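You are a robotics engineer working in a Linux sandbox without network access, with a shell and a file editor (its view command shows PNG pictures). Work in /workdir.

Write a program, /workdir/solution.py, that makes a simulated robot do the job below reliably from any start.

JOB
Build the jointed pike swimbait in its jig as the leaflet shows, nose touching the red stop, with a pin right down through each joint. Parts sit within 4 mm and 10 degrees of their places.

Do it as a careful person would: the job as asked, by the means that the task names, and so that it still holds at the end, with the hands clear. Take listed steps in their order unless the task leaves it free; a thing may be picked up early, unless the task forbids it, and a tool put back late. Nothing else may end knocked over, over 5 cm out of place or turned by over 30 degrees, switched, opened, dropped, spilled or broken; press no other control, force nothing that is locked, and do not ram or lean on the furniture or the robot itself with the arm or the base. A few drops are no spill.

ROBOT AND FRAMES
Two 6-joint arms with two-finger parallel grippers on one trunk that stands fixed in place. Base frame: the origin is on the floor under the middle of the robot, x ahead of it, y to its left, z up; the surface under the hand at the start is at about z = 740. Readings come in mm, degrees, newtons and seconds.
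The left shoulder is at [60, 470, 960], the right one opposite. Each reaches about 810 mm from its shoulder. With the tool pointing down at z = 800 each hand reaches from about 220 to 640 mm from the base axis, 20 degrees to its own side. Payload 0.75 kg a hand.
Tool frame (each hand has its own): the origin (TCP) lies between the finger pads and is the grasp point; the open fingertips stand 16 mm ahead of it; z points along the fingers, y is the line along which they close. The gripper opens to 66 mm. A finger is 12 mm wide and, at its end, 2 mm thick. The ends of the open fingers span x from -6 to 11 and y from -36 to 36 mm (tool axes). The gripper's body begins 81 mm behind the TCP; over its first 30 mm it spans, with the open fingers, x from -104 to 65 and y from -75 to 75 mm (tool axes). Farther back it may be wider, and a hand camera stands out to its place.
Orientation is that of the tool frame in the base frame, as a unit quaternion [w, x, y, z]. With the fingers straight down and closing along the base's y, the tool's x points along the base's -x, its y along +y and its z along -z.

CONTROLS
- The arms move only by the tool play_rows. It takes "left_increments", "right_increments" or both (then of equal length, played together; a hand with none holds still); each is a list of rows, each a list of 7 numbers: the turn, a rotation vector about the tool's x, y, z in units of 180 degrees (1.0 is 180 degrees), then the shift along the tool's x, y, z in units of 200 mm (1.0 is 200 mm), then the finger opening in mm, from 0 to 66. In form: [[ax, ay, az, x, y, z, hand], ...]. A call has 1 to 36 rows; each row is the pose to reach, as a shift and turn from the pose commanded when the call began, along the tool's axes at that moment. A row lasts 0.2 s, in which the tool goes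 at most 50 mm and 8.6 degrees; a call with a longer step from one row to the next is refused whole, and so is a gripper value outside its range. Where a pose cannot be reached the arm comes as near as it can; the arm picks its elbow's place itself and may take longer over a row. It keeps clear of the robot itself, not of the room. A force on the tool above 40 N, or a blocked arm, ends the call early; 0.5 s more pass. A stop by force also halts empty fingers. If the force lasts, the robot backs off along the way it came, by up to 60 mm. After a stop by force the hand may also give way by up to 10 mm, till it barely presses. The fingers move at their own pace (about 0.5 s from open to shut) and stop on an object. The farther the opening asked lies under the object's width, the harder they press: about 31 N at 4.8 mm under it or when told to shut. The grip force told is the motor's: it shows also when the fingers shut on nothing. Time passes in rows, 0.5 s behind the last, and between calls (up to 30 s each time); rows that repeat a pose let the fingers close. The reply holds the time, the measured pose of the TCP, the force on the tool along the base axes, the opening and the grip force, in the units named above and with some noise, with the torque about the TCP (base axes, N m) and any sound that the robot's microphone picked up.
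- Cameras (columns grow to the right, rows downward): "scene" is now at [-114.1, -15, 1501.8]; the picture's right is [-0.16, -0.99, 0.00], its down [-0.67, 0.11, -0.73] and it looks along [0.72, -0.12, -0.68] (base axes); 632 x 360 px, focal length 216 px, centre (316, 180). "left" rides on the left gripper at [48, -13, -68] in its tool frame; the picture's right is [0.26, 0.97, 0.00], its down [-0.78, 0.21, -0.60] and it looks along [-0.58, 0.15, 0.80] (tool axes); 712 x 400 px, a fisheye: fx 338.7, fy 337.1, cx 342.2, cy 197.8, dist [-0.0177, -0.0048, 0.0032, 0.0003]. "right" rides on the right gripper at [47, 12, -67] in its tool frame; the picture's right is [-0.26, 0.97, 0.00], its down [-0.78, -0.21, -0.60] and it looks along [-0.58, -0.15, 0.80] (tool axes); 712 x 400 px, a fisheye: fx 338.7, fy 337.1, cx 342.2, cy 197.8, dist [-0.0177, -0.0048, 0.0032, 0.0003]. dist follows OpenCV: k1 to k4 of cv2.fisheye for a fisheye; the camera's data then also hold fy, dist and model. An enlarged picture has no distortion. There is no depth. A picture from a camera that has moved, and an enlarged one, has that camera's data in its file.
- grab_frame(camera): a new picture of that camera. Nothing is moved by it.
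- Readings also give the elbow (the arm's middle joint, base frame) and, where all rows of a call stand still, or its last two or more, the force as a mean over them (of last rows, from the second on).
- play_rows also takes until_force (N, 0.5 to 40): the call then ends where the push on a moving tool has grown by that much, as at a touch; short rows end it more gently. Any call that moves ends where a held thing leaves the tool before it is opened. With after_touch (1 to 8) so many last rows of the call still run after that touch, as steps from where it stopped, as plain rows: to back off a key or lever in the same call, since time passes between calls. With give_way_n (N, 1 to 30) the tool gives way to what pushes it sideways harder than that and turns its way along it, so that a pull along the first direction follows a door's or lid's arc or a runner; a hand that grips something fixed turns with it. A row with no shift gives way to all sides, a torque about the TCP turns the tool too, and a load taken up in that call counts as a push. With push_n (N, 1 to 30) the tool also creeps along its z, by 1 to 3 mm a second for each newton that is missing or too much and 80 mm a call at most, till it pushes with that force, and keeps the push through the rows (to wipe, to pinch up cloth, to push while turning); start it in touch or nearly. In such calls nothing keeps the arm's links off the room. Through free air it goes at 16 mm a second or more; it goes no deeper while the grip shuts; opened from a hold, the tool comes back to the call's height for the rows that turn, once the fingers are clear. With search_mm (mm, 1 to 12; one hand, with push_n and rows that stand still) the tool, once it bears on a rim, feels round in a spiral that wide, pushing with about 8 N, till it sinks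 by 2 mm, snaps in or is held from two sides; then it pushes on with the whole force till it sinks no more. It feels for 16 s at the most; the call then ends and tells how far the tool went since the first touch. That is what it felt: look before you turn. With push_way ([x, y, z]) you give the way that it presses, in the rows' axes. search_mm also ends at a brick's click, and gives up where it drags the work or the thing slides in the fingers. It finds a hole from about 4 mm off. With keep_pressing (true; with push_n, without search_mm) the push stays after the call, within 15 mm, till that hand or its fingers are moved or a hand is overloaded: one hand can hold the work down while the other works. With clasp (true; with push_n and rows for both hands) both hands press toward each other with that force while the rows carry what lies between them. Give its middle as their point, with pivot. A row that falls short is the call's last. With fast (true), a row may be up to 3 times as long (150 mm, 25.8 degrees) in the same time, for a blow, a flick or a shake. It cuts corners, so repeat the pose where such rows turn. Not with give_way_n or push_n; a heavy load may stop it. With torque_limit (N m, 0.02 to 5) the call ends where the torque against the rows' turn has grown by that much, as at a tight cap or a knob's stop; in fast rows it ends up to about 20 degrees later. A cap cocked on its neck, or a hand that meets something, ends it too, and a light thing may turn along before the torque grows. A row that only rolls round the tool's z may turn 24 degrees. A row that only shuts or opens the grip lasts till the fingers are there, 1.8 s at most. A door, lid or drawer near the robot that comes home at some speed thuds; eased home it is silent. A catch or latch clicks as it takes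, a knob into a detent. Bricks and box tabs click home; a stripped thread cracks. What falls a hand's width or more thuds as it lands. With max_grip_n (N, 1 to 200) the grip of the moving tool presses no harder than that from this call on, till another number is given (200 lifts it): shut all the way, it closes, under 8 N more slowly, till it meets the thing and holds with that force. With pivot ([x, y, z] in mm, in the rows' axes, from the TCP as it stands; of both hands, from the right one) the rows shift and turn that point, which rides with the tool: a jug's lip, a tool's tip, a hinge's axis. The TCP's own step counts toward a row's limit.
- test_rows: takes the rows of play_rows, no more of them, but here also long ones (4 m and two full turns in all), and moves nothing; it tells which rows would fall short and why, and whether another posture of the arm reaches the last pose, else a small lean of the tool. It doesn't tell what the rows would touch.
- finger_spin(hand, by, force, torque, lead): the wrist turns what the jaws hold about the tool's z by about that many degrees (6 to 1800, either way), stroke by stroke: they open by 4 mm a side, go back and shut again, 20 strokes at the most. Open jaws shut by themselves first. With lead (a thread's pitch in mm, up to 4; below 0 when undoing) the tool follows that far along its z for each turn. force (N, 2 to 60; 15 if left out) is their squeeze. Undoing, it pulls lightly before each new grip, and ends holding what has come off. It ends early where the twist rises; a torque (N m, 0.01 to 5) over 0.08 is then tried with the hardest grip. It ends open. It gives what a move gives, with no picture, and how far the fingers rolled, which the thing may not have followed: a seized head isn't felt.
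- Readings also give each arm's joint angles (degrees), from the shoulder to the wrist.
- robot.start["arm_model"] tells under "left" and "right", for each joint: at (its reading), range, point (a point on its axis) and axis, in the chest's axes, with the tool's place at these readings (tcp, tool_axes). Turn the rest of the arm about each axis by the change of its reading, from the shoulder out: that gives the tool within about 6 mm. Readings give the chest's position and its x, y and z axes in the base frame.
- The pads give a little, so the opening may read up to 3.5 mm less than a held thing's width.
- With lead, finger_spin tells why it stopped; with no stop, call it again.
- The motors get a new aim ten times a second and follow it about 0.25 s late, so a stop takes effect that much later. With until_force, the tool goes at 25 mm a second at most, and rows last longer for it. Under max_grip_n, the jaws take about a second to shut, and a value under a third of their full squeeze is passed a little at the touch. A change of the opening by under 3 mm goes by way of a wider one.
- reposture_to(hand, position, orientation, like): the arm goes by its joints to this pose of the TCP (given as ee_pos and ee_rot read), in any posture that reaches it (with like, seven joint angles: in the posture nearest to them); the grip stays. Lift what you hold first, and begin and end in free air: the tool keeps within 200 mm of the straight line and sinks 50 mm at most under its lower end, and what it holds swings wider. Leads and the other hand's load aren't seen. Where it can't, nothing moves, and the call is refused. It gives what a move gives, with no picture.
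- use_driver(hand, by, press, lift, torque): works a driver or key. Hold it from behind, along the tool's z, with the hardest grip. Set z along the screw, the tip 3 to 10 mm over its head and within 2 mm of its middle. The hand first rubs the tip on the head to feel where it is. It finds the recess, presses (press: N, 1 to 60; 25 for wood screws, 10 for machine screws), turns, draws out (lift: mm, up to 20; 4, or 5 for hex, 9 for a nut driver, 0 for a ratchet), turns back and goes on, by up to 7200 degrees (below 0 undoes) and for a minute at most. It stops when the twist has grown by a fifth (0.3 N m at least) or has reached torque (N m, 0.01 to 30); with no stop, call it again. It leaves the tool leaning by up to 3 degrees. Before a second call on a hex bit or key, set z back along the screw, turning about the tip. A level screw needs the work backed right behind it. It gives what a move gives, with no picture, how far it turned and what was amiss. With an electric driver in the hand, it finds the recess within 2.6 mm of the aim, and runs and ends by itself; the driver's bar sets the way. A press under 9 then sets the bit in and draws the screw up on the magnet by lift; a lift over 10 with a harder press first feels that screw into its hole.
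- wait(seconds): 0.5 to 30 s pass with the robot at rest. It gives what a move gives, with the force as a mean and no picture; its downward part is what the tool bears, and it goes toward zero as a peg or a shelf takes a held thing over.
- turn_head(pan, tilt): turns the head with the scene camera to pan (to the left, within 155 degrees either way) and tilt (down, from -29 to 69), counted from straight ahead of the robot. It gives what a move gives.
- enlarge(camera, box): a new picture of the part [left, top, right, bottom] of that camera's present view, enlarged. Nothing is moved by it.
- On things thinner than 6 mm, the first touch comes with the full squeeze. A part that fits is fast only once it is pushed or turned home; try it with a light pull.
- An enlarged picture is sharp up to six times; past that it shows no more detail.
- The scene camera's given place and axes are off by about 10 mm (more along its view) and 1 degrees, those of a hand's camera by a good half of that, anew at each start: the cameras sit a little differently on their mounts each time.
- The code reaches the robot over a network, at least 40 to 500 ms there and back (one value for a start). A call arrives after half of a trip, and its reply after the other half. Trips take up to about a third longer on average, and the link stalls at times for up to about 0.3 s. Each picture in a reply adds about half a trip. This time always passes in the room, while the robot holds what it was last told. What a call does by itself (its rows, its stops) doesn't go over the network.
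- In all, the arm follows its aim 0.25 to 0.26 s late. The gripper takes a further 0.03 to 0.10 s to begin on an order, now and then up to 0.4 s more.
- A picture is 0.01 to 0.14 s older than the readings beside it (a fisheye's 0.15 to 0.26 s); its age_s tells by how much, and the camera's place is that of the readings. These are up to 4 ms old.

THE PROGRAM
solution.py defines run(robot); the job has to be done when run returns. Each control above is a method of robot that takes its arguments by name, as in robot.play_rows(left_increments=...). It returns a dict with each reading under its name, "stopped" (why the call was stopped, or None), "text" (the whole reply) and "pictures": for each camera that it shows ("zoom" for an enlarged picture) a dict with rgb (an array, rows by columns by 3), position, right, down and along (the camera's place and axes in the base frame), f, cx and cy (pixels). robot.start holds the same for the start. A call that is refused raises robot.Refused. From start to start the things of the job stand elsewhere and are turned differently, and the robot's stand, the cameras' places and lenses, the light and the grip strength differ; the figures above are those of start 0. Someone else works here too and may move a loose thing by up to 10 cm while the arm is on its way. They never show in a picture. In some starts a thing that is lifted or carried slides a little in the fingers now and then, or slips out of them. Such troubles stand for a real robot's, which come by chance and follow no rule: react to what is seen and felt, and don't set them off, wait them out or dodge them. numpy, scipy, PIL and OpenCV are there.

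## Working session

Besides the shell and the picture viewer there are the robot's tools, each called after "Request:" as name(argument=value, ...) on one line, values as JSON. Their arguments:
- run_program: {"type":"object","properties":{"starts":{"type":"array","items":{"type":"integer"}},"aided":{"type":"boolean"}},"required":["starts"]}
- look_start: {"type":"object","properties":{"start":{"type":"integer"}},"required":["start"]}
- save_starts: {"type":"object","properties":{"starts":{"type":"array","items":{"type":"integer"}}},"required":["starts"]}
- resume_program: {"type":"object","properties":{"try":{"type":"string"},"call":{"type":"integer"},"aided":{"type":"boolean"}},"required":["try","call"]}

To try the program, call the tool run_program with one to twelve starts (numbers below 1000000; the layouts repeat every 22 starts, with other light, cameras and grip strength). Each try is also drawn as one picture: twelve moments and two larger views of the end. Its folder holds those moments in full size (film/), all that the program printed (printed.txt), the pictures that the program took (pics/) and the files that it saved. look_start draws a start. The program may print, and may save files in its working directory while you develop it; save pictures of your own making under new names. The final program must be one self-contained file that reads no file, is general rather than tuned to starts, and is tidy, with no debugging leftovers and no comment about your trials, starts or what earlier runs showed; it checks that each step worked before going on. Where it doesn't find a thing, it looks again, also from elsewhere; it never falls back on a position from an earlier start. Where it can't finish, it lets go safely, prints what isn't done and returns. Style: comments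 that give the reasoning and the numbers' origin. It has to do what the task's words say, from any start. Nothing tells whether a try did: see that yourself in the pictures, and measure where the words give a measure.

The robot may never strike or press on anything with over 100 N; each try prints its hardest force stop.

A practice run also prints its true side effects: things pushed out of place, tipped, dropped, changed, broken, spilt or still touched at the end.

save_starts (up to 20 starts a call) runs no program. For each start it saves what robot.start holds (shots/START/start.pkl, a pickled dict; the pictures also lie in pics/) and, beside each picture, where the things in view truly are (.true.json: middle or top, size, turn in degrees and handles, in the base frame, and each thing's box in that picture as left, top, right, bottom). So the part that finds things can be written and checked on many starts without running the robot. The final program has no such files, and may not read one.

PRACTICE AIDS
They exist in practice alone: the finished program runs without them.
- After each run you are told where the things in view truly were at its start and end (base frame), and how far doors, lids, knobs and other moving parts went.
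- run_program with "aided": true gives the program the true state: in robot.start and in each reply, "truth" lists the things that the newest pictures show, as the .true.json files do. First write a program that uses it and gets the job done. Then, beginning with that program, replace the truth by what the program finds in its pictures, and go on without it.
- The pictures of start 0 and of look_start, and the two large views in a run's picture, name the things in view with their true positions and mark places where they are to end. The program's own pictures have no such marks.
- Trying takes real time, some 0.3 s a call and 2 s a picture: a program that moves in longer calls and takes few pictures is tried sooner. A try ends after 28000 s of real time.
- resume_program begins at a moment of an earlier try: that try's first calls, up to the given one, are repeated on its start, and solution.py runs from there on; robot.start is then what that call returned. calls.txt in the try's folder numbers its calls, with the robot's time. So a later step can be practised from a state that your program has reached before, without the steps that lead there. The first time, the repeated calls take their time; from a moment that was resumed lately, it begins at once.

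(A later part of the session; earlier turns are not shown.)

```bash
cd /workdir && cat src/e_arm.py
```

```text
# ---------------------------------------------------------------------------------------------
# The arms: their geometry, where they truly are, and how to bring soft joints to a pose.
# ---------------------------------------------------------------------------------------------

DOWN = np.diag([-1.0, 1.0, -1.0])
OPEN = 66.0
PADS = np.array([2.5, 0, 11])  # where the fingers hold small things, in the tool's frame

# The hand as balls [x, y, z, radius] in the tool's frame; a finger's y counts from its inner face.
FINGER_BALLS = np.array(
    [[x, y, z, radius] for z, xs, y, radius in (
        (15, (-1.7, 2.6, 7), 0.6, 1), (10, (-2.7, 2.6, 7), 2.2, 2), (4, (-4, 1.5, 7), 4, 3.2), (-4, (-5, 7), 6.4, 4.6),
        (-14, (-7, 7), 9.3, 6.5), (-26, (-9, 9), 13, 9), (-42, (-11, 15), 16, 12), (-62, (-10, 10), 16, 13))
     for x in xs])
BODY_BALLS = np.array(
    [[x, y, -91, 16] for x in (-7, 7) for y in (-60, -36, -12, 12, 36, 60)]  # the fingers' rail
    + [[50, y, -76, 17] for y in (-12, 12)]  # the camera
    + [[-78, y, -120, 27] for y in (-10, 10)] + [[-42, 0, -120, 20]]  # the mount on the other side
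    + [[0, 0, -125, 33], [0, 0, -165, 40], [0, 0, -200, 45]], float)  # motor and wrist


class Trouble(Exception):
    """A step has not worked out; the message says what was seen."""


class Link:
    """Calls the robot and keeps its newest readings."""

    def __init__(self, robot):
        self.robot, self.readings = robot, dict(robot.start)

    def call(self, control, **arguments):
        reply = getattr(self.robot, control)(**arguments)
        self.readings.update(reply)
        return reply

    def picture(self, camera, box=None):
        reply = self.call('enlarge', camera=camera, box=box) if box else self.call('grab_frame', camera=camera)
        return next(iter(reply['pictures'].values()))


class Arm:
    # Link lengths and joint ranges from robot.start['arm_model']; the upper arm has a kink at its end.
    UPPER, FORE, HAND, KINK = 305.9, 299.6, 199.7, 11.31
    FLANGE = turn(Y, -90) @ DOWN
    # The elbow is kept from straightening and the wrist from passing through its straight posture.
    LOWEST = np.array([-175, -104, 24, -150, 8, -175])
    HIGHEST = np.array([175, 70, 178, 150, 126, 175])
    # Friction, measured by turning each joint to and fro: a joint stops PLAY degrees short of its
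    # command. The arm's weight adds SAG degrees for each degree that the shoulder leans forward.
    PLAY, SAG = np.array([0.28, 0.79, 0.45, 0.17, 0.12, 0.26]), np.array([0, -0.015, 0.005, 0, -0.007, 0])
    # What makes the hand lie off its reading: offsets of the six joints, a shift of the shoulder
    # against the frame that the scene camera set up, a turn of the hand, and a rest that holds nearby.
    NEARBY = slack(1.5, 0.35)
    FIRST_DOUBT = block_diag(np.diag(np.radians([1.5, 1, 1, 2.5, 2.5, 2.5]) ** 2), slack([20, 20, 6], 0.7), NEARBY)

    def __init__(self, link, side):
        self.link, self.side = link, side
        self.outward = 1 if side == 'left' else -1
        self.shoulder = np.array([60, 470 * self.outward, 960.0])
        self.command, self.opening = self.reading, OPEN
        self.errors, self.doubt = np.zeros(18), self.FIRST_DOUBT
        self.last_fix = self.joints(self.reading)
        # In free air a joint's command leads it by bias + taken, where taken lies within the play.
        self.bias, self.taken, self.landings = np.zeros(6), np.zeros(6), 0
        self.lens = View(link.robot.start['pictures'][side])
        self.mount = inverse(self.reading) @ self.lens.pose
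        self.held, self.grasp = None, None  # the thing in the fingers, and how it is held
        self.setbacks = 0  # the troubles since it was taken

    # ----- geometry

    def chain(self, angles):
        """For joint angles: a point on each joint's axis, the axes, and the tool's pose."""
        base = turn(Z, angles[..., 0])
        upper = base @ turn(Y, angles[..., 1] + self.KINK - 90)
        fore = base @ turn(Y, angles[..., 1] + angles[..., 2] - 90)
        rolled = fore @ turn(X, angles[..., 3])
        bent = rolled @ turn(Y, angles[..., 4])
        tool = bent @ turn(X, angles[..., 5]) @ self.FLANGE
        elbow = self.shoulder + self.UPPER * upper[..., 0]
        wrist = elbow + self.FORE * fore[..., 0]
        points = np.stack(np.broadcast_arrays(self.shoulder, self.shoulder, elbow, wrist, wrist, wrist), -2)
        axes = np.stack([base[..., 2], base[..., 1], base[..., 1], fore[..., 0], rolled[..., 1], bent[..., 0]], -2)
        return points, axes, pose(wrist + self.HAND * tool[..., 2], tool)

    def joints(self, tool):
        """The joint angles for a pose; if it is too far, the elbow comes out straight."""
        wrist = place_of(tool) - self.HAND * tool[..., :3, 2] - self.shoulder
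        reach = np.clip(norm(wrist), 60, self.UPPER + self.FORE - 0.01)
        heading = np.degrees(np.arctan2(wrist[..., 1], wrist[..., 0]))
        rise = np.degrees(np.arcsin(unit(wrist)[..., 2])
                          + np.arccos((self.UPPER ** 2 + reach ** 2 - self.FORE ** 2) / (2 * self.UPPER * reach)))
        bend = np.degrees(np.arccos((reach ** 2 - self.UPPER ** 2 - self.FORE ** 2) / (2 * self.UPPER * self.FORE)))
        rest = turn(Y, rise - bend) @ turn(Z, -heading) @ axes_of(tool) @ self.FLANGE.T
        hand = np.degrees([np.arctan2(rest[..., 1, 0], -rest[..., 2, 0]), np.arccos(np.clip(rest[..., 0, 0], -1, 1)),
                           np.arctan2(rest[..., 0, 1], rest[..., 0, 2])])
        return np.stack([heading, 90 - self.KINK - rise, bend + self.KINK, *hand], -1)

    def freedom(self, angles):
        """The degrees that are left to the nearest end of a joint's range."""
        return np.minimum(angles - self.LOWEST, self.HIGHEST - angles).min(-1)

    def balls(self, tool, opening, forearm=False):
        """The centres and radii of balls that fill the hand at a pose or at a stack of poses."""
        fingers = [(FINGER_BALLS + [0, opening / 2, 0, 0]) * [1, side, 1, 1] for side in (-1, 1)]
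        hand = np.vstack([*fingers, BODY_BALLS])
        centres, radii = carry(tool, hand[:, :3]), hand[:, 3]
        if forearm:
            elbow, wrist = np.split(self.chain(self.joints(tool))[0][..., 2:4, :], 2, -2)
            centres = np.concatenate([centres, wrist + np.linspace(0.15, 1, 6)[:, None] * (elbow - wrist)], -2)
            radii = np.r_[radii, np.full(6, 45)]
        return centres, radii

    # ----- where the hand truly is

    @property
    def reading(self):
        w, x, y, z = self.link.readings[self.side + '_ee_rot']
        return pose(self.link.readings[self.side + '_ee_pos'], Rotation.from_quat([x, y, z, w]).as_matrix())

    @property
    def width(self):
        return self.link.readings[self.side + '_width']

    @property
    def push(self):
        """How hard the tool presses down, in N."""
        return self.link.readings[self.side + '_wrist_force'][2]

    @property
    def tool(self):
        return self.truth_of(self.reading)

    def effect(self, angles):
        """The tool's twist for each of the 18 errors, and the share of the nearby one that holds here."""
        points, axes, tool = self.chain(angles)
        effect = np.zeros(angles.shape[:-1] + (6, 18))
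        effect[..., :6] = np.swapaxes(np.concatenate([np.cross(axes, place_of(tool)[..., None, :] - points), axes], -1), -1, -2)
        effect[..., :3, 6:9], effect[..., 3:, 9:12], effect[..., 12:] = np.eye(3), axes_of(tool), np.eye(6)
        share = np.exp(-norm((angles - self.last_fix) / [30, 40, 60, 60, 60, 120]))
        return effect, np.where(np.arange(18) < 12, 1, share[..., None])

    def offset(self, reading):
        effect, kept = self.effect(self.joints(reading))
        return (effect @ (kept * self.errors)[..., None])[..., 0]

    def truth_of(self, reading):
        return twisted(reading, self.offset(reading), place_of(reading))

    def reading_for(self, tool, rounds=4):
        reading = tool
        for _ in range(rounds):
            reading = twisted(tool, -self.offset(reading), place_of(tool))
        return reading

    def expected(self):
        """The errors and their covariance as they hold here, and how they move the camera."""
        effect, kept = self.effect(self.joints(self.reading))
        doubt = self.doubt * np.outer(kept, kept)
        doubt[12:, 12:] += (1 - kept[-1] ** 2) * self.NEARBY + slack(0.3, 0.1)
        doubt[6:8, 6:8] += 0.3 ** 2 * np.eye(2)  # the board is loose and may creep
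        lever = axes_of(self.tool) @ place_of(self.mount)
        effect[:3] += np.cross(effect[3:].T, lever).T
        return kept * self.errors, doubt, effect

    def learn(self, view):
        """Kalman step: takes over where a fit has found the camera, for a view just taken."""
        errors, doubt, effect = self.expected()
        before = effect @ doubt @ effect.T
        gain = doubt @ effect.T @ np.linalg.inv(before)
        self.errors = errors + gain @ twist_between(self.tool @ self.mount, view.pose)
        self.doubt = doubt - gain @ (before - view.doubt) @ gain.T
        self.last_fix = self.joints(self.reading)
        self.follow()

    def is_placed(self):
        """Whether the camera's place is known to a few mm here."""
        _, doubt, effect = self.expected()
        return np.trace((effect @ doubt @ effect.T)[:3, :3]) < 4 ** 2

    @property
    def grip(self):
        """The held thing's pose in the tool's frame."""
        return inverse(self.grasp.pose)

    def regard(self, tool):
        """Notes that the held thing was seen where it is, while the tool was at a pose."""
        self.grasp = self.grasp._replace(pose=inverse(self.held.pose) @ tool)

    def follow(self):
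        if self.held:
            self.held.pose = self.tool @ self.grip

    # ----- the camera

    def fingers(self, tool, width=None):
        return [Thing(shape, tool @ pose([0, side * (width or self.width) / 2, 0])) for side, shape in FINGERS.items()]

    def look(self, point=None, width=None):
        """A new picture, if a point is given of a field so many mm wide round it."""
        self.lens.pose = self.tool @ self.mount
        view = View(self.link.picture(self.side, None if point is None else self.lens.box_round(point, width)))
        _, doubt, effect = self.expected()
        view.pose, view.doubt = self.tool @ self.mount, effect @ doubt @ effect.T
        view.riders = [(finger.shape, finger.pose) for finger in self.fingers(inverse(self.mount))]
        self.follow()
        return view

    def find_mount(self, view):
        """The camera sits some mm off its given place. The open fingers in its picture tell where."""
        given, fingers, tips = self.mount, self.fingers(np.eye(4)), np.array([2.5, 0, 8])
        view.riders, tries = [], []
        for back in (-12, -6, 0, 6, 12):
            view.pose = shifted(given, back * unit(place_of(given)))
            for _ in range(2):
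                view.pose = shifted(view.pose, tips - carry(slide(view, fingers, 15)[0], tips))
            fit([view], fingers, {view: (given, slack(6, 0.4))}, 4)
            tries.append((min(view.match(finger)[0] for finger in fingers), view.pose))
        score, mount = max(tries, key=lambda found: found[0])
        if score > 0.5:
            self.mount = mount
        return score > 0.5

    # ----- moving

    def play(self, commands, hold=0, **options):
        """Plays commanded poses, with steps put in where a row would be too long."""
        steps = []
        for goal in commands:
            last = steps[-1] if steps else self.command
            count = int(max(norm(place_of(goal) - place_of(last)) / 48, angle_between(goal, last) / 8.4)) + 1
            steps.extend(between(last, goal, np.arange(1, count + 1) / count))
        steps += steps[-1:] * hold
        for change in np.diff(self.joints(np.array([self.command, *steps])), axis=0):
            self.taken = np.clip(self.taken + change, -self.PLAY, self.PLAY)
        while steps:
            # A row's turn is counted from the call's start and must stay under half a turn.
            batch = list(itertools.takewhile(lambda step: angle_between(step, self.command) < 160, steps[:36]))
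            relative = inverse(self.command) @ np.array(batch)
            rows = np.c_[rotation_vector(relative) / np.pi, place_of(relative) / 200, np.full(len(batch), self.opening)]
            reply = self.link.call('play_rows', **{self.side + '_increments': rows.tolist()}, **options)
            self.command, steps = batch[-1], steps[len(batch):]
            self.follow()
            if reply['stopped'] or 'out of reach' in reply['text']:
                self.command = self.reading
                raise Trouble(f"the {self.side} arm was stopped ({reply['stopped'] or 'out of reach'})")

    def play_joints(self, angles, **options):
        self.play(self.chain(np.clip(angles, self.LOWEST - 6, self.HIGHEST - 0.3))[2], **options)

    def sweep(self, angles):
        """Moves through rows of joint angles in free air, each command ahead by the sag and the play."""
        change = np.diff(angles, axis=0, prepend=[self.joints(self.reading)])
        self.play_joints(angles + self.SAG * angles[:, 1:2] + self.PLAY * np.clip(change / 0.1, -1, 1), hold=1)
        self.bias, self.landings = self.joints(self.command) - self.joints(self.reading) - self.taken, 0

    def turn_joints(self, changes, **options):
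        """Turns the joints on from where they are. One that has to turn back first crosses its play."""
        angles = self.joints(self.reading)
        # A command that is farther ahead than friction explains is pressing on something: ease that off.
        free = self.bias + self.taken
        ahead = np.clip(self.joints(self.command) - angles, free - 1, free + 1)
        crossing = np.where(abs(changes[-1]) > self.PLAY / 6, np.sign(changes[-1]) * self.PLAY - self.taken, 0)
        self.play_joints(angles + ahead + crossing + changes, **options)

    def glide(self, goal, step=8.0, **options):
        """Moves the tool straight to a true pose near by."""
        start, goal = self.reading, self.reading_for(goal)
        count = int(max(norm(place_of(goal) - place_of(start)) / step, angle_between(start, goal) / 4)) + 1
        angles = self.joints(between(start, goal, np.arange(1, count + 1) / count))
        self.turn_joints(angles - self.joints(start), **options)

    def nudge(self, shift, point):
        """Shifts a point of the tool by a few mm, with the least turning of the joints that stick most."""
        points, axes, tool = self.chain(self.joints(self.reading))
        levers = np.radians(np.cross(axes, carry(tool, point) - points))
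        ease = levers * np.array([1, 0.4, 1, 0.5, 1, 0.1])[:, None]
        self.turn_joints((ease @ np.linalg.solve(levers.T @ ease, shift))[None])

    def miss(self, goal, point):
        return carry(goal, point) - carry(self.tool, point)

    def settle(self, goal, point=PADS, within=1.0, height=1.5, tries=8):
        """Brings a point of the tool to its place. Each move ends some tenths of a mm off by chance,
        but a joint at rest stays put: so it corrects by a part of the miss till one try is good."""
        if self.freedom(self.joints(self.reading_for(goal))) < -4:
            raise Trouble(f'the {self.side} arm does not reach')
        for _ in range(tries):
            miss = self.miss(goal, point)
            if norm(miss) > 6 or angle_between(goal, self.tool) > 2:
                self.glide(goal)
            elif norm(miss[:2]) > within or abs(miss[2]) > height:
                self.nudge(miss * np.where(abs(miss) > 1.5, 0.8, 0.5), point)
            else:
                return
        if norm(self.miss(goal, point)) > 6:
            raise Trouble(f'the {self.side} hand stays {norm(self.miss(goal, point)):.0f} mm off its goal')

    def across_play(self, way, share=1.0):
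        """The command that takes up the joints' play for going a way, so that the tool sets off straight."""
        change = self.joints(shifted(self.reading, 5 * way)) - self.joints(self.reading)
        crossing = np.where(abs(change) > self.PLAY / 4, np.sign(change) * self.PLAY - self.taken, 0)
        return self.chain(self.joints(self.command) + share * crossing)[2]

    def outward_at(self, tool):
        return unit((place_of(tool) - self.shoulder) * [1, 1, 0])

    def land(self, goal, point, within, tries=8):
        """Comes down on a pose, ready to go on downward, and goes round again till a point of the tool
        is near enough. The slant takes every joint across its play; it lies where nothing can be touched."""
        slant = 12 * np.cross(Z, self.outward_at(goal)) - 5 * self.outward_at(goal)
        path = np.outer([0, 1, 1, 0.5, 0, 0, 0], slant) + np.outer([28, 40, 40, 28, 16, 6, 0], Z)
        # The waist has no part in going down: backed into the middle of its play, it can't creep on.
        back = np.radians(0.8 * self.PLAY[0]) * np.cross(Z, place_of(goal) - self.shoulder)
        for _ in range(tries):
            # The height scatters most, so it stops short and sinks the rest of the way by the readings.
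            reading = self.reading_for(shifted(goal, (4 if self.landings else 8) * Z))
            angles = self.joints(reading)
            if self.freedom(angles) < -3:
                raise Trouble(f'the {self.side} arm does not reach')
            taken = np.clip(angles - self.joints(shifted(reading, path[1])), -self.PLAY, self.PLAY)
            command = self.chain(angles + self.bias + taken)[2]
            self.play([*shifted(self.across_play(Z), np.outer([0, 6, 22], Z)), *shifted(command, path), shifted(command, back)])
            self.landings += 1
            self.bias = self.bias + (angles - self.joints(self.reading)) / min(self.landings, 3)
            if norm(self.miss(goal, point)[:2]) < within + 0.5:
                self.sink(goal, point, step=5)
                if norm(self.miss(goal, point)[:2]) < within:
                    return True
        return False

    def sink(self, goal, point=PADS, force=4.5, step=3.0):
        """Goes on straight down till a point of the tool is at its goal's height; True if it got there.
        It gives up at a touch. Friction alone reads up to 3 N, and each mm of lag adds about 1 N.
        A hand that presses also drifts outward, and 8 mm of that would roll the fish over."""
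        command = self.across_play(-Z, 0.8)
        lead, start = (place_of(self.reading) - place_of(command))[2], self.miss(goal, point)
        for count in range(20):
            miss = self.miss(goal, point)
            lag = (place_of(self.reading) - place_of(command))[2] - lead
            drift = norm(miss[:2]) - norm(start[:2])
            # While it feels nothing, lag and drift come from joints that set off late.
            patience = 1 if self.push > 2.8 else 2
            if count and (self.push > force or lag > patience * (force + 3) or drift > patience * 2.5):
                return False
            if miss[2] > -1.2:
                return True
            # In free air too it drifts outward, by 0.08 mm for each mm that it sinks.
            way = 0.5 * miss * [1, 1, 0] - min(-miss[2], step) * (Z + 0.08 * self.outward_at(goal))
            self.play(shifted(command, np.outer([0.5, 1], way)))
            command = self.command
        return False

    def draw_out(self, way, length):
        """Pulls the held part out of its socket; True if it came. A hand that is held back swings inward,
        which locks the part harder. So it goes by short steps, aimed a little outward."""
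        start = self.tool
        for _ in range(10):
            risen = -self.miss(start, PADS) @ way
            if risen > length or self.push < -11:  # with more, the board would come along
                break
            self.glide(shifted(start, (risen + 6) * way + 2 * self.outward_at(start)), step=3)
        return -self.miss(start, PADS) @ way > length

    def relax(self):
        """Stops pressing, so that the hand doesn't jump when it lets go."""
        self.play_joints((self.joints(self.reading) + self.bias)[None])
        self.taken = np.zeros(6)

    def set_fingers(self, opening, force=200):
        self.opening = float(np.clip(opening, 0, OPEN))
        self.play([self.command], hold=1, max_grip_n=force)
```

```bash
cd /workdir && cat src/g_plan.py
```

```text
# ---------------------------------------------------------------------------------------------
# Planning: what is in the way, which grasps serve, and where a camera gets a clear view.
# ---------------------------------------------------------------------------------------------


class Room:
    """What is believed to be where."""

    def __init__(self, bench, arms):
        self.bench, self.arms, self.parts = bench, arms, {}
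        # The leaflet stands at least 25 mm behind the board and leans back; the robot has a base plate.
        self.scenery = [Thing(plain_boxes((-200, 450, 0, 60, 0, 300)), bench.pose @ pose([0, 186, -28], turn(X, -18))),
                        Thing(plain_boxes((-300, 185, -650, 650, 700, 840)), np.eye(4))]
        self.unknown = []  # boxes round what has been sighted but not made out yet

    @property
    def things(self):
        return [self.bench, *self.parts.values()]

    def gaps(self, centres, radii, ignore=()):
        """The least gap between some balls and the room, counted up to 30 mm, for stacks of balls."""
        radii = np.broadcast_to(radii, centres.shape[:-1])
        gaps = np.minimum(centres[..., 2] - TABLE_Z - radii, 30)
        for thing in self.things + self.scenery + self.unknown:
            if thing not in ignore:
                local = carry(inverse(thing.pose), centres)
                near = np.maximum(thing.shape.low - local, local - thing.shape.high).max(-1) - radii < gaps
                gaps[near] = np.minimum(gaps[near], thing.shape.distance(local[near]) - radii[near])
        return gaps.min(-1)

    def other_than(self, arm):
        return next(other for other in self.arms if other is not arm)

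    def gaps_to_other(self, arm, tools):
        """The least gap between the arm, at each of some poses, and the other arm where it is."""
        other = self.other_than(arm)
        (mine, my_radii), (its, its_radii) = arm.balls(tools, OPEN, True), other.balls(other.tool, other.width, True)
        gaps = cdist(mine.reshape(-1, 3), its) - its_radii
        return (gaps.min(1).reshape(mine.shape[:-1]) - my_radii).min(-1)

    def route(self, arm, goal):
        """Rows of joint angles to a pose: straight in the joints, lifted over what is in the way."""
        start, end = arm.joints(arm.reading), arm.joints(arm.reading_for(goal))
        drawn_in = [0, -25, 25, 0, 0, 0]  # the shoulder back and the elbow bent
        shares = np.linspace(0, 1, 61)
        hump = np.minimum(1, 1.5 * np.sin(np.pi * shares))
        ways = sorted(itertools.product((0, 25, 50, 80, 120), (0, 0.3, 0.6, 1)), key=lambda way: way[0] + 90 * way[1])
        for steepness, (lift, draw) in itertools.product((0, 1), ways):
            # A steep way leaves and arrives straight up and down.
            progress = shares - steepness * np.sin(2 * np.pi * shares) / (2 * np.pi)
            readings = shifted(arm.chain(start + np.outer(progress, end - start) + draw * np.outer(hump, drawn_in))[2],
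                               lift * np.outer(hump, Z))
            angles, tools = arm.joints(readings), arm.truth_of(readings)
            gaps = self.gaps(*arm.balls(tools, arm.width, True), [arm.held])
            gaps = np.minimum(gaps, self.gaps_to_other(arm, tools) - 10)
            if arm.held:
                gaps = np.minimum(gaps, self.gaps(carry(tools @ arm.grip, arm.held.shape.surface[::6]), 1, [arm.held]))
            # Under way the arm trails its command, so it needs more room than at either end.
            needed = np.minimum(22, np.minimum(gaps[0] + 60 * shares, gaps[-1] + 60 * shares[::-1]) - 2)
            limit = min(0, *arm.freedom(angles[[0, -1]])) - 0.1
            if np.all(gaps > needed) and arm.freedom(angles).min() > limit and abs(np.diff(angles, axis=0)).max() < 15:
                rows = np.maximum(norm(np.diff(place_of(tools), axis=0)) / 44, angle_between(tools[1:], tools[:-1]) / 7.6)
                rows = np.r_[0, np.cumsum(rows + 1e-6)]
                # Half a row at the start, and a half and a quarter at the end, ease the arm in and out.
                steps = np.r_[0.5, np.ones(int(rows[-1])), 0.5, 0.25]
                at = np.cumsum(steps) * rows[-1] / steps.sum()
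                return np.transpose([np.interp(at, rows, column) for column in angles.T])
        return None

    def strain(self, arm, tools):
        """A cost for being near the ends of the joints' ranges; infinite out of reach."""
        angles = arm.joints(arm.reading_for(tools, 2))
        freedom = arm.freedom(angles)
        stretch = (55 / np.maximum(angles[..., 2], 20)) ** 3  # a stretched arm lands less exactly
        return np.where(freedom > 1.5, 20 / np.maximum(freedom, 1.5) + stretch, np.inf)

    def viewpoints(self, arm, points, across=None, slant=55):
        """Poses from which the hand's camera sees some points, best first: looking so many degrees
        aslant, and across another view if that is given."""
        heading, tilt, roll, upward, distance = grid(range(0, 360, 15), (0, 20, 40, 55), (0, 60, -60, 120, -120, 180),
                                                     (0, 12, 24), (150, 190, 240))
        axes = turn(Z, heading) @ turn(Y, -tilt) @ DOWN @ turn(Z, roll)
        sights = (axes @ axes_of(arm.mount) @ turn(X, upward))[..., 2]
        eyes = points.mean(0) - sights * distance[:, None]
        tools = pose(eyes - axes @ place_of(arm.mount), axes)
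        travel = abs(arm.joints(tools) - arm.joints(arm.reading)).max(-1)
        cost = self.strain(arm, tools) + distance / 40 + travel / 60 + ((angle_of(sights, -Z) - slant) / 20) ** 2
        if across is not None:
            cost += 10 * (unit(sights * [1, 1, 0]) @ unit(across * [1, 1, 0])) ** 2
        other = self.other_than(arm)
        blockers, radii = other.balls(other.tool, other.width, True)
        for index in np.argsort(cost)[:min(400, np.isfinite(cost).sum())]:
            tool, eye = tools[index], eyes[index]
            arm.lens.pose = tool @ arm.mount
            # The other hand needs room to rise.
            if (not arm.lens.shows(points, 25).all() or self.gaps(*arm.balls(tool, OPEN, True)) < 15
                    or self.gaps_to_other(arm, shifted(tool, np.outer([0, -35], Z))).min() < 30):
                continue
            lines = points[:, None] + np.linspace(0.05, 1, 40)[:, None] * (eye - points[:, None])
            covers = [*arm.fingers(tool), *(thing for thing in self.things if thing.distance(points).min() > 6)]
            if (cdist(lines.reshape(-1, 3), blockers) > radii).all() and not any(c.hides(points, eye).any() for c in covers):
                yield tool


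# A way to hold a part: the tool's pose in the part's frame, the width held and the point held. A makeshift,
# with which the part can be moved but not built in, has a fee.
Grasp = collections.namedtuple('Grasp', 'pose width point fee')


def grasps_at(point, depth, closing, width, pitches, fee=0):
    """Grasps of a point at a depth along the fingers, pitched about the closing axis, either way round."""
    along = Y if closing is Z else -Z
    unpitched = np.array([np.cross(closing, along), closing, along]).T
    axes = [turn(closing, pitch) @ unpitched * [side, side, 1] for side in (1, -1) for pitch in pitches]
    return [Grasp(pose(point - tool @ [PADS[0], 0, depth], tool), width, np.array(point, float), fee) for tool in axes]


def segment_grasps(flank_x, flank_width, back_x, back_height):
    """Across the flanks where they are widest, or across back and underside, near the centre of mass."""
    return (grasps_at([flank_x, 0, 22], 11, Y, flank_width, range(0, 360, 10))
            + grasps_at([back_x, 0, back_height / 2], 12, Z, back_height, range(0, 360, 10)))


GRASPS = {
    'head': segment_grasps(47, 26.3, 55, 40.3),
    'chest': segment_grasps(33, 27.8, 33, 44.4),
    'belly': segment_grasps(30, 27.2, 30, 44.4),
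    'tail': segment_grasps(27, 23.0, 24, 40.5),
    'pin': grasps_at([0, 0, -PIN_HEAD / 2], 12.5, Y, 7.2, range(-60, -20, 5)),
    'tail fin': [grasp for point in ([16, 0, 2], [24, 0, 2], [34, 0, 3], [45, 0, 13])
                 for grasp in grasps_at(point, 11, Y, 3.7, range(-65, 70, 5))]
    # The bead is round, so the fingers may turn about it till they come near the neck.
    + [grasp._replace(pose=pose(axes=turn(Z, yaw)) @ grasp.pose) for yaw in (-16, -8, 0, 8, 16)
       for grasp in grasps_at([-0.5, 0, 7], 12.5, Y, 6.5, range(-50, -20, 5))],
    'dorsal fin': grasps_at([4, 0, 10], 12, Y, 3.5, range(-65, 70, 5)),
}


def tip_grasps(point, height, closing, width, upright, tilts, fee):
    """Grasps of a thin, lying part at a point so high over the ground, which the fingers' corners just clear.
    upright is the pitch at which the fingers stand straight down."""
    depths = 16 + (5.1 * np.sin(np.radians(np.abs(tilts))) - height + 0.5) / np.cos(np.radians(tilts))
    return [grasp for tilt, depth in zip(tilts, depths)
            for grasp in grasps_at(point, depth, closing, width, [upright + tilt], fee)]


def spare_grasps(kind):
    """More grasps for a part that has fallen: a segment anywhere along it, a pin or fin with the very tips."""
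    if kind == 'pin':
        # Closing on the shaft, the fingers turn a pin that lies askew between them.
        return tip_grasps([0, 0, -PIN_HEAD / 2], 3.6, Y, 7.2, -90, [25, 30, 35], 0) + [
            grasp._replace(pose=turned_about(grasp.pose, turn(X, yaw), grasp.point))
            for (z, height), yaw in itertools.product(((-14, 2.9), (-22, 2.6), (-30, 2.2)), range(-45, 50, 15))
            for grasp in tip_grasps([0, 0, z], height, Y, 3.5, -90, range(-45, 50, 15), 1 + (yaw / 25) ** 2)]
    if kind == 'tail fin':
        return [grasp for upright in (0, 180) for grasp in tip_grasps([14, 0, 0], 2.8, Z, 18, upright, range(-40, 50, 10), 1)]
    if kind == 'dorsal fin':
        return [grasp for upright in (-90, 90) for grasp in tip_grasps([0, 0, -9], 1.7, X, 14.6, upright, range(-40, 50, 10), 1)]
    shape, grasps = SHAPES[kind], []
    for x in np.arange(20 if kind == 'head' else 6, shape.high[0] - 2, 9):
        section = shape.surface[abs(shape.surface[:, 0] - x) < 3]
        point, (_, width, height) = [x, 0, (section.min(0) + section.max(0))[2] / 2], np.ptp(section, axis=0)
        fee = 1 + ((x - GRASPS[kind][0].point[0]) / 20) ** 2  # far from the centre of mass it may swing
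        grasps += grasps_at(point, 13, Z, height, range(0, 360, 15), fee)
        if shape.holds(np.array([point]) + [3, width / 3, 0]).all():  # not in the gap of the fork
            grasps += grasps_at(point, 13, Y, width, range(0, 360, 15), fee)
    return grasps


def wide_enough(width):
    return min(OPEN, width + 16)


class Station:
    """A place at which a part is taken or left: the part's poses there, any of which will do at its fee.
    The hand comes from rise mm above. At a pick-up the fingers may also come askew, since the part turns
    as they close. sights are points of the part that have to be steered there by eye. A part that
    slides along its z axis in a socket locks if it is held far from that axis; lever mm cost 1."""

    def __init__(self, poses, fees=0.0, askew=((0, 0),), rise=52.0, sights=None, lever=np.inf):
        self.poses, self.askew = np.reshape(poses, (-1, 4, 4)), np.array(askew, float)
        self.fees, self.rise, self.sights, self.lever = fees * np.ones(len(self.poses)), rise, sights, lever

    def rate(self, room, arm, part, grasps):
        """For each grasp the cost of its best tool pose here, and that pose."""
        holds, widths = np.array([grasp.pose for grasp in grasps]), np.array([grasp.width for grasp in grasps])
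        lean, twist = self.askew.T
        skew = pose(PADS) @ pose(axes=turn(X, lean) @ turn(Z, twist)) @ pose(-PADS)
        tools = (self.poses[None, :, None] @ holds[:, None, None] @ skew).reshape(len(grasps), -1, 4, 4)
        tilt = angle_of(tools[..., :3, 2], -Z)
        cost = (tilt / 35) ** 2 + np.add.outer(self.fees, norm(self.askew) / 4 + (norm(self.askew) / 8) ** 2).ravel()
        cost += np.array([[grasp.fee + (norm(grasp.point[:2]) / self.lever) ** 2] for grasp in grasps])
        if self.rise:
            cost[(tilt > 66) | (abs(tools[..., 2, 1]) > 0.45)] = np.inf
        for height in (0, self.rise):
            usable = np.isfinite(cost)
            cost[usable] += room.strain(arm, shifted(tools[usable], height * Z)) * (0.5 if self.sights is None else 1.5)
        # Only each grasp's best few poses are worth the test for room.
        cost[cost > np.sort(cost, 1)[:, :12][:, -1:]] = np.inf
        for width in np.unique(widths):
            usable = np.isfinite(cost) & (widths == width)[:, None]
            if usable.any():
                way_in = shifted(tools[usable][:, None], np.outer([0, 0.25, 0.5, 1], self.rise * Z))
                centres, radii = arm.balls(way_in, wide_enough(width))
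                if self.sights is None:  # over a hole the shut fingers stop short, anywhere else they need room too
                    centres = np.concatenate([centres, arm.balls(way_in[:, :1], width)[0]], 1)
                # The fingers come down beside the part, but the hand's body has to clear the part too.
                body = carry(inverse(self.poses[0]), centres[..., -len(BODY_BALLS):, :])
                gap = np.minimum(room.gaps(centres, radii, [part]), (part.shape.distance(body) - BODY_BALLS[:, 3]).min(-1)).min(-1)
                cost[usable] += np.where(gap > -0.8, 8 / np.maximum(1 + gap, 0.2), np.inf)
        if self.sights is not None:
            for index, grasp in enumerate(grasps):
                arm.lens.pose = grasp.pose @ arm.mount
                cost[index] += 12 * (1 - arm.lens.unhidden(self.sights, arm.fingers(grasp.pose, grasp.width)).mean())
        best = cost.argmin(1)
        return cost[np.arange(len(cost)), best], tools[np.arange(len(cost)), best]


def relays(room, part, rests):
    """Free, level spots at which a part can be put down to be taken anew, by the other hand or another way."""
    spots = [[352, y, 0] for y in range(-180, 360, 60)]
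    spots += [carry(room.bench.pose, [x, y, 0]) * [1, 1, 0] for x in (-160, -90, 400) for y in (-20, 50)]
    ground, spots = Ground([thing for thing in room.things if thing is not part]), np.array(spots, float)
    x, y = grid(*[np.arange(-60, 61, 5)] * 2)
    around = np.c_[x, y, 0 * x]
    heights = ground.under(spots[:, None] + around)
    spots = spots[(np.ptp(heights[:, norm(around) < 42], axis=1) < 1) & (heights[:, norm(around) < 62].max(1) < BOARD_Z + 1)]
    ways = np.array([turn(Z, yaw) @ rest for rest in rests for yaw in range(0, 360, 30)])
    return [Station(pose(spot + height * Z - axes @ part.shape.centre, axes))
            for spot, row in zip(spots, ground.resting(part.shape, ways, spots)) for axes, height in zip(ways, row)]


def meetings(room):
    """Poses in the air at which a part can go from hand to hand; near the jig, so that both hands see it."""
    return [Station(pose([room.bench.centre[0] - 70, y, CHANNEL_Z + 110], turn(Z, yaw)), rise=0.0)
            for y in (-40, 20, 80) for yaw in (-105, -90, -75, 75, 90, 105)]


def clashes(arm, grasps):
    """A cost for each pair of grasps that two hands hold at once; infinite where they would touch."""
    centres, radii = map(np.array, zip(*(arm.balls(grasp.pose, grasp.width + 8) for grasp in grasps)))
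    gaps = np.array([((cdist(centres.reshape(-1, 3), mine) - radii[0]).min(1).reshape(radii.shape) - radii).min(1)
                     for mine in centres])
    return np.where(gaps > 5, 30 / np.maximum(gaps, 5), np.inf)


class Ways:
    """The cheapest ways of a part to its goal, over up to three of some other stations: those on the
    ground, where any hand may take it anew, and those in the air, where the other hand takes it."""

    def __init__(self, room, part, grasps, goal, others):
        self.room, self.part, self.grasps, self.stations = room, part, grasps, [goal, *others]
        rated = [[station.rate(room, arm, part, grasps) for station in self.stations] for arm in room.arms]
        # All of these go by arm, station and grasp.
        costs, self.tools = (np.array([[pair[k] for pair in row] for row in rated]) for k in (0, 1))
        costs[:, 0, [grasp.fee > 0 for grasp in grasps]] = np.inf
        in_air = np.array([station.rise == 0 for station in self.stations])
        self.clashes = clashes(room.arms[0], grasps) if in_air.any() else np.zeros((len(grasps),) * 2)
        self.leaving = np.where(np.arange(len(self.stations))[:, None] == 0, costs, np.inf)
        for _ in range(3):
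            self.taking = costs + self.leaving.min(1)[:, None]
            after = np.broadcast_to(20 + self.taking.min((0, 2))[:, None], costs.shape).copy()
            after[:, in_air] = (self.taking[::-1, in_air, None] + self.clashes).min(-1)
            after[:, 0] = 0
            self.leaving = costs + after

    def pick_up(self, start):
        """From a station: the cost, the hand that takes the part, its grasp and its tool's pose."""
        costs, tools = zip(*(start.rate(self.room, arm, self.part, self.grasps) for arm in self.room.arms))
        costs = costs + self.leaving.min(1)
        hand, grasp = np.unravel_index(costs.argmin(), costs.shape)
        return costs.min(), self.room.arms[hand], self.grasps[grasp], tools[hand][grasp]

    def next_stop(self, arm):
        """For a hand that has the last grasp: the cost, the next station, the tool's pose there, and
        the other hand's grasp in case it takes the part there."""
        hand = self.room.arms.index(arm)
        stop = self.leaving[hand, :, -1].argmin()
        grasp = self.grasps[(self.taking[1 - hand, stop] + self.clashes[-1]).argmin()]
        return self.leaving[hand, stop, -1], self.stations[stop], self.tools[hand, stop, -1], grasp
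```

```bash
cd /workdir && sed -n 1,270p src/h_hands.py
```

```text
# ---------------------------------------------------------------------------------------------
# Looking, travelling, taking and leaving.
# ---------------------------------------------------------------------------------------------

SPINS = pose(axes=turn(Z, np.arange(0, 360, 10)))  # a pin may be turned any way about its shaft
ASKEW = list(itertools.product((0, -8, 8, -16, 16, -24, 24), (0, -12, 12, -24, 24)))
LIGHT_GRIP = 4  # N; a part held so slips in the fingers before the board slides on the table


def kind_of(name):
    return name.rstrip(' 123')


class Hands:
    """Both arms and the cameras at work in the room."""

    def __init__(self, robot):
        self.link = Link(robot)
        self.arms = [Arm(self.link, side) for side in ('left', 'right')]
        self.room = self.scene_lens = None
        self.scene_fix = np.eye(4)  # takes the scene camera's given pose to the one that suits the bench
        self.built = []  # the names of the parts that are in their places

    @property
    def anchors(self):
        return [self.room.bench, *(self.room.parts[name] for name in self.built)]

    # ----- travelling

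    def travel(self, arm, goal):
        """Takes a hand through free air to a pose. If need be the other makes way, and this one goes round."""
        for aside in (None, self.room.other_than(arm), arm):
            if aside:
                self.park(aside)
            angles = self.room.route(arm, goal)
            if angles is not None:
                arm.sweep(angles)
                return self.check_hold(arm)
        raise Trouble(f'no free way for the {arm.side} arm')

    @staticmethod
    def parking(arm):
        """Beside the table's work area and out of the scene camera's view of it."""
        return pose([330, 540 * arm.outward, 1000], DOWN)

    def is_parked(self, arm):
        return norm(place_of(arm.reading) - place_of(self.parking(arm))) < 80

    def park(self, arm):
        if not self.is_parked(arm):
            angles = self.room.route(arm, self.parking(arm)) if self.room else None
            if angles is None:
                if place_of(arm.tool)[2] < 900:  # above that there is nothing on the table
                    arm.glide(shifted(arm.tool, 70 * Z), step=12)
                start, end = arm.joints(arm.reading), arm.joints(self.parking(arm))
                angles = start + np.linspace(0, 1, 13)[1:, None] * (end - start)
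            arm.sweep(angles)

    def make_room(self, arm, tools):
        """Parks the other hand if it is near any of the poses that this one is going to."""
        if self.room.gaps_to_other(arm, np.array(tools)).min() < 30:
            self.park(self.room.other_than(arm))

    # ----- the scene camera

    def scene_view(self, point, width):
        lens = self.scene_lens
        middle, half = lens.pixels(carry(inverse(self.scene_fix), point)), width / 2 / lens.pixel_mm(point)
        half = np.array([half, half * lens.size[1] / lens.size[0]])
        middle = np.clip(middle, half, lens.size - half)
        view = View(self.link.picture('scene', [int(n) for n in (*(middle - half), *(middle + half))]))
        view.pose = self.scene_fix @ view.pose
        return view

    def find_room(self):
        """Finds the bench, looking straight ahead first, and notes the parts that stand in its holders."""
        for pan, tilt in ((5, 50), (-15, 45), (25, 45), (5, 60)):
            self.link.call('turn_head', pan=pan, tilt=tilt)
            self.scene_lens = View(self.link.picture('scene'))
            mats = patches(colour_mask(self.scene_lens, 'mat'), 300)
            for middle in (self.scene_lens.on_level(mat.mean(0), BOARD_Z) for mat in mats):
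                if not 250 < middle[0] < 900:
                    continue
                view = self.scene_view(middle, 1100)
                given = view.pose
                bench = find_bench(view)
                if bench:
                    self.scene_fix, self.room = view.pose @ inverse(given), Room(bench, self.arms)
                    self.room.parts = {name: self.holstered(name) for name in HOLDERS}
                    return view
        raise Trouble('the board with the jig is nowhere to be seen')

    def holstered(self, name):
        """A pin or fin as it stands in its holder."""
        return Thing(SHAPES[kind_of(name)], self.room.bench.pose @ pose(HOLDERS[name]), slack([1, 1, 0.7], 4))

    def overview(self):
        """The whole table with the hands out of the way. The scene camera is set right against the bench anew."""
        for arm in self.arms:
            self.park(arm)
        view = self.scene_view(carry(self.room.bench.pose, [127, 20, 0]), 1100)
        given = inverse(self.scene_fix) @ view.pose
        fit([view], [self.room.bench], beliefs(view), 12, self.room.things)
        self.scene_fix = view.pose @ inverse(given)
        return view

    def free_colour(self, view, kind):
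        """The pixels of a kind's colour that no known part explains. Wood has the colour of brass."""
        colour = colour_mask(view, kind)
        for part in self.room.parts.values():
            colour &= cv2.dilate(np.uint8(view.cover(part)), np.ones((5, 5))) == 0
        if kind == 'pin':
            on_table = view.on_level(np.argwhere(colour)[:, ::-1], TABLE_Z)
            colour[colour] = ~Thing(WOODWORK, self.room.bench.pose).hides(on_table, view.centre)
        return colour

    def spots(self, view, kind):
        """The middles of free patches that have a kind's colour and size, and lie on the table between
        the robot's base and the leaflet. Off the board there are leads as yellow as a pin's head."""
        least, most = (200, np.inf) if kind in SEGMENTS else (10, 150) if kind == 'pin' else (50, 2500)  # square mm
        spots = []
        for patch in patches(self.free_colour(view, kind), 12):
            spot = view.on_level(patch.mean(0), BOARD_Z + (15 if kind in SEGMENTS else 3))
            x, y, _ = carry(inverse(self.room.bench.pose), spot)
            if kind == 'pin' and not (BOARD[0] - 20 < x < BOARD[1] + 20 and y > -260):
                continue
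            if spot[0] > 170 and y < (190 if -190 < x < 430 else 300) and least < len(patch) * view.pixel_mm(spot) ** 2 < most:
                spots.append(spot)
        return spots

    def identify(self, views, spot, names):
        """Which of some parts lies at a spot of the first view: the score, the name and the thing."""
        ground, colour = Ground(self.room.things), self.free_colour(views[0], kind_of(names[0]))
        found = {name: recognise(views, ground, spot, colour, kind_of(name)) for name in names}
        name = max(found, key=lambda name: found[name][0])
        return found[name][0], name, found[name][1]

    def survey(self, overview):
        """Finds the loose segments in enlarged pictures of the overview's green patches."""
        wanted, spots = list(SEGMENTS), self.spots(overview, 'head')
        while spots and wanted:
            view = self.scene_view(spots[0], 470)
            in_sight = [spot for spot in self.spots(view, 'head') if view.shows(spot, 60)]
            spots = [spot for spot in spots[1:] if not view.shows(spot, 70)]
            for _ in range(len(wanted) + len(in_sight)):
                if not in_sight or not wanted:
                    break
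                score, name, part = self.identify([view], in_sight.pop(0), wanted)
                if score > 0.55:
                    self.room.parts[name] = part
                    wanted.remove(name)
                    # Two segments that touch make one patch: what is left of it is the other one.
                    in_sight = [spot for spot in self.spots(view, 'head') if view.shows(spot, 60)]

    # ----- looking for what has moved or fallen

    def search(self):
        """Ever closer pictures of the board and the table round it: the scene camera's, then the hands'."""
        def tiles(xs, ys):
            return carry(self.room.bench.pose, sorted(([x, y, -15] for x in xs for y in ys), key=lambda at: abs(at[0] - 150) + abs(at[1])))

        yield self.overview()
        for spot in tiles((-170, 130, 430), (-130, 90)):
            for arm in self.arms:
                self.park(arm)
            yield self.scene_view(spot, 440)
        for spot in tiles(range(-190, 500, 130), (-240, -130, -20, 100)):
            with contextlib.suppress(Trouble):
                yield self.look_down(spot)

    def look_down(self, spot, across=None, width=None):
        """A steep view of a spot, from the nearer hand if it can; enlarged, if a field's width is given."""
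        arms = sorted(self.arms, key=lambda arm: norm(arm.shoulder - spot))
        for arm, other in (arms, arms[::-1]):
            self.park(other)
            with contextlib.suppress(Trouble):
                view = self.go_see(arm, spot + np.outer([0, 30], Z), across, slant=35)
                return self.look(arm, spot, width) if width else view
        raise Trouble('no hand finds a place to look from')

    def examine(self, spot, names):
        """Looks at a spot from two sides, and notes which of some parts lies there, and how."""
        kind, views, found = kind_of(names[0]), [], []
        for _ in range(2):
            views.append(self.look_down(spot, views[0].pose[:3, 2] if views else None, None if kind in SEGMENTS else 150))
        for view, other in (views, views[::-1]):
            for seen in self.spots(view, kind):
                if norm(view.pixels(seen) - view.pixels(spot)) * view.pixel_mm(spot) < 35:
                    found.append(self.identify([view, other], view.on_level(view.pixels(seen), spot[2]), names))
        score, name, part = max(found, key=lambda best: best[0], default=(0, None, None))
        # The jig glares from above, and neither a pale underside nor a bright shaft shows an edge against it.
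        if score > (0.3 if kind == 'pin' else 0.38):
            part.doubt = part.doubt + slack(1, 2)
            self.room.parts[name] = part

    def seek(self, name):
        """Looks for a pin or fin in its holder; True if it stands there."""
        part = self.holstered(name)
        self.overview()
        view = self.scene_view(part.centre, 440)
        self.align(view, 8)
        if self.track([view], part, 3) > 0.5:
            self.room.parts[name] = part
        return name in self.room.parts

    def find(self, name):
        """Looks for a part that is not where it was believed to be. A segment that has fallen may have
        knocked others away, so every green patch that no part explains is examined."""
        room, kind = self.room, kind_of(name)
        names = [name] if name in HOLDERS else [other for other in SEGMENTS if other not in self.built]
        if name in HOLDERS and self.seek(name):
            return
        for view in self.search():
            passed = []
            while name not in room.parts or name in SEGMENTS:
                spots = [spot for spot in self.spots(view, kind) if all(norm(spot - old) > 10 for old in passed)]
                if not spots:
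                    break
                passed.append(spots[0])
                score, _, part = self.identify([view], spots[0], [name])
                if score > 0.35 or name in SEGMENTS:
                    room.unknown = [Thing(plain_boxes((-40, 40, -40, 40, -40, 35)), pose(spot)) for spot in [part.centre, *spots[1:]]]
                    with contextlib.suppress(Trouble):
                        self.examine(part.centre if name in SEGMENTS else carry(part.pose, [0, 0, 0]), names)
                    room.unknown = []
            if name in room.parts:
                return
        raise Trouble(f'the {name} is nowhere to be seen')

    # ----- the hands' cameras

    def align(self, view, reach, rolls=(0,), scales=(1,)):
        """Moves a view till the bench and what is built lie right in it; tells how well they do."""
        believed, anchors, things = beliefs(view), self.anchors, self.room.things
        view.pose = inverse(slide(view, anchors, reach, things, rolls, scales)[0]) @ view.pose
        if reach > 20:
            view.pose = inverse(slide(view, anchors, 12, things, (-2, 0, 2), (0.97, 1, 1.03))[0]) @ view.pose
        fit([view], anchors, believed, min(reach, 7), things)
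        return match([view], anchors, things)

    def look(self, arm, point=None, width=None):
        """A picture from a hand, set right against the bench. The arm learns from it where it is."""
        view = arm.look(point, width)
        believed = view.pose, view.doubt
        # How far off the things ahead may show, from the doubt in the camera's place and aim.
        blur = np.sqrt(np.trace(view.doubt[:3, :3])) + 150 * np.sqrt(np.trace(view.doubt[3:, 3:]))
        for reach in (min(4 + 2 * blur, 60), 60):
            wide = reach > 20
            if self.align(view, reach, *([(-8, -4, 0, 4, 8), (0.92, 1, 1.08)] if wide else [])) > 0.4:
                arm.learn(view)
                break
            view.pose, view.doubt = believed
        other = self.room.other_than(arm)
        view.riders += [(finger.shape, inverse(view.pose) @ finger.pose) for finger in other.fingers(other.tool)]
        return view

    def go_see(self, arm, points, across=None, skip=0, slant=55):
        """Brings a hand to where its camera shows some points, passing over the best few places if told."""
        arm.opening = 0 if arm.held else OPEN
        for tool in itertools.islice(self.room.viewpoints(arm, points, across, slant), skip, skip + 8):
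            angles = self.room.route(arm, tool)
            if angles is not None:
                arm.sweep(angles)
                return self.look(arm)
        raise Trouble(f'the {arm.side} hand finds no place to look from')

    def prepare(self, arm):
        """Finds the camera's mount, and the arm's errors from two views of the jig."""
```

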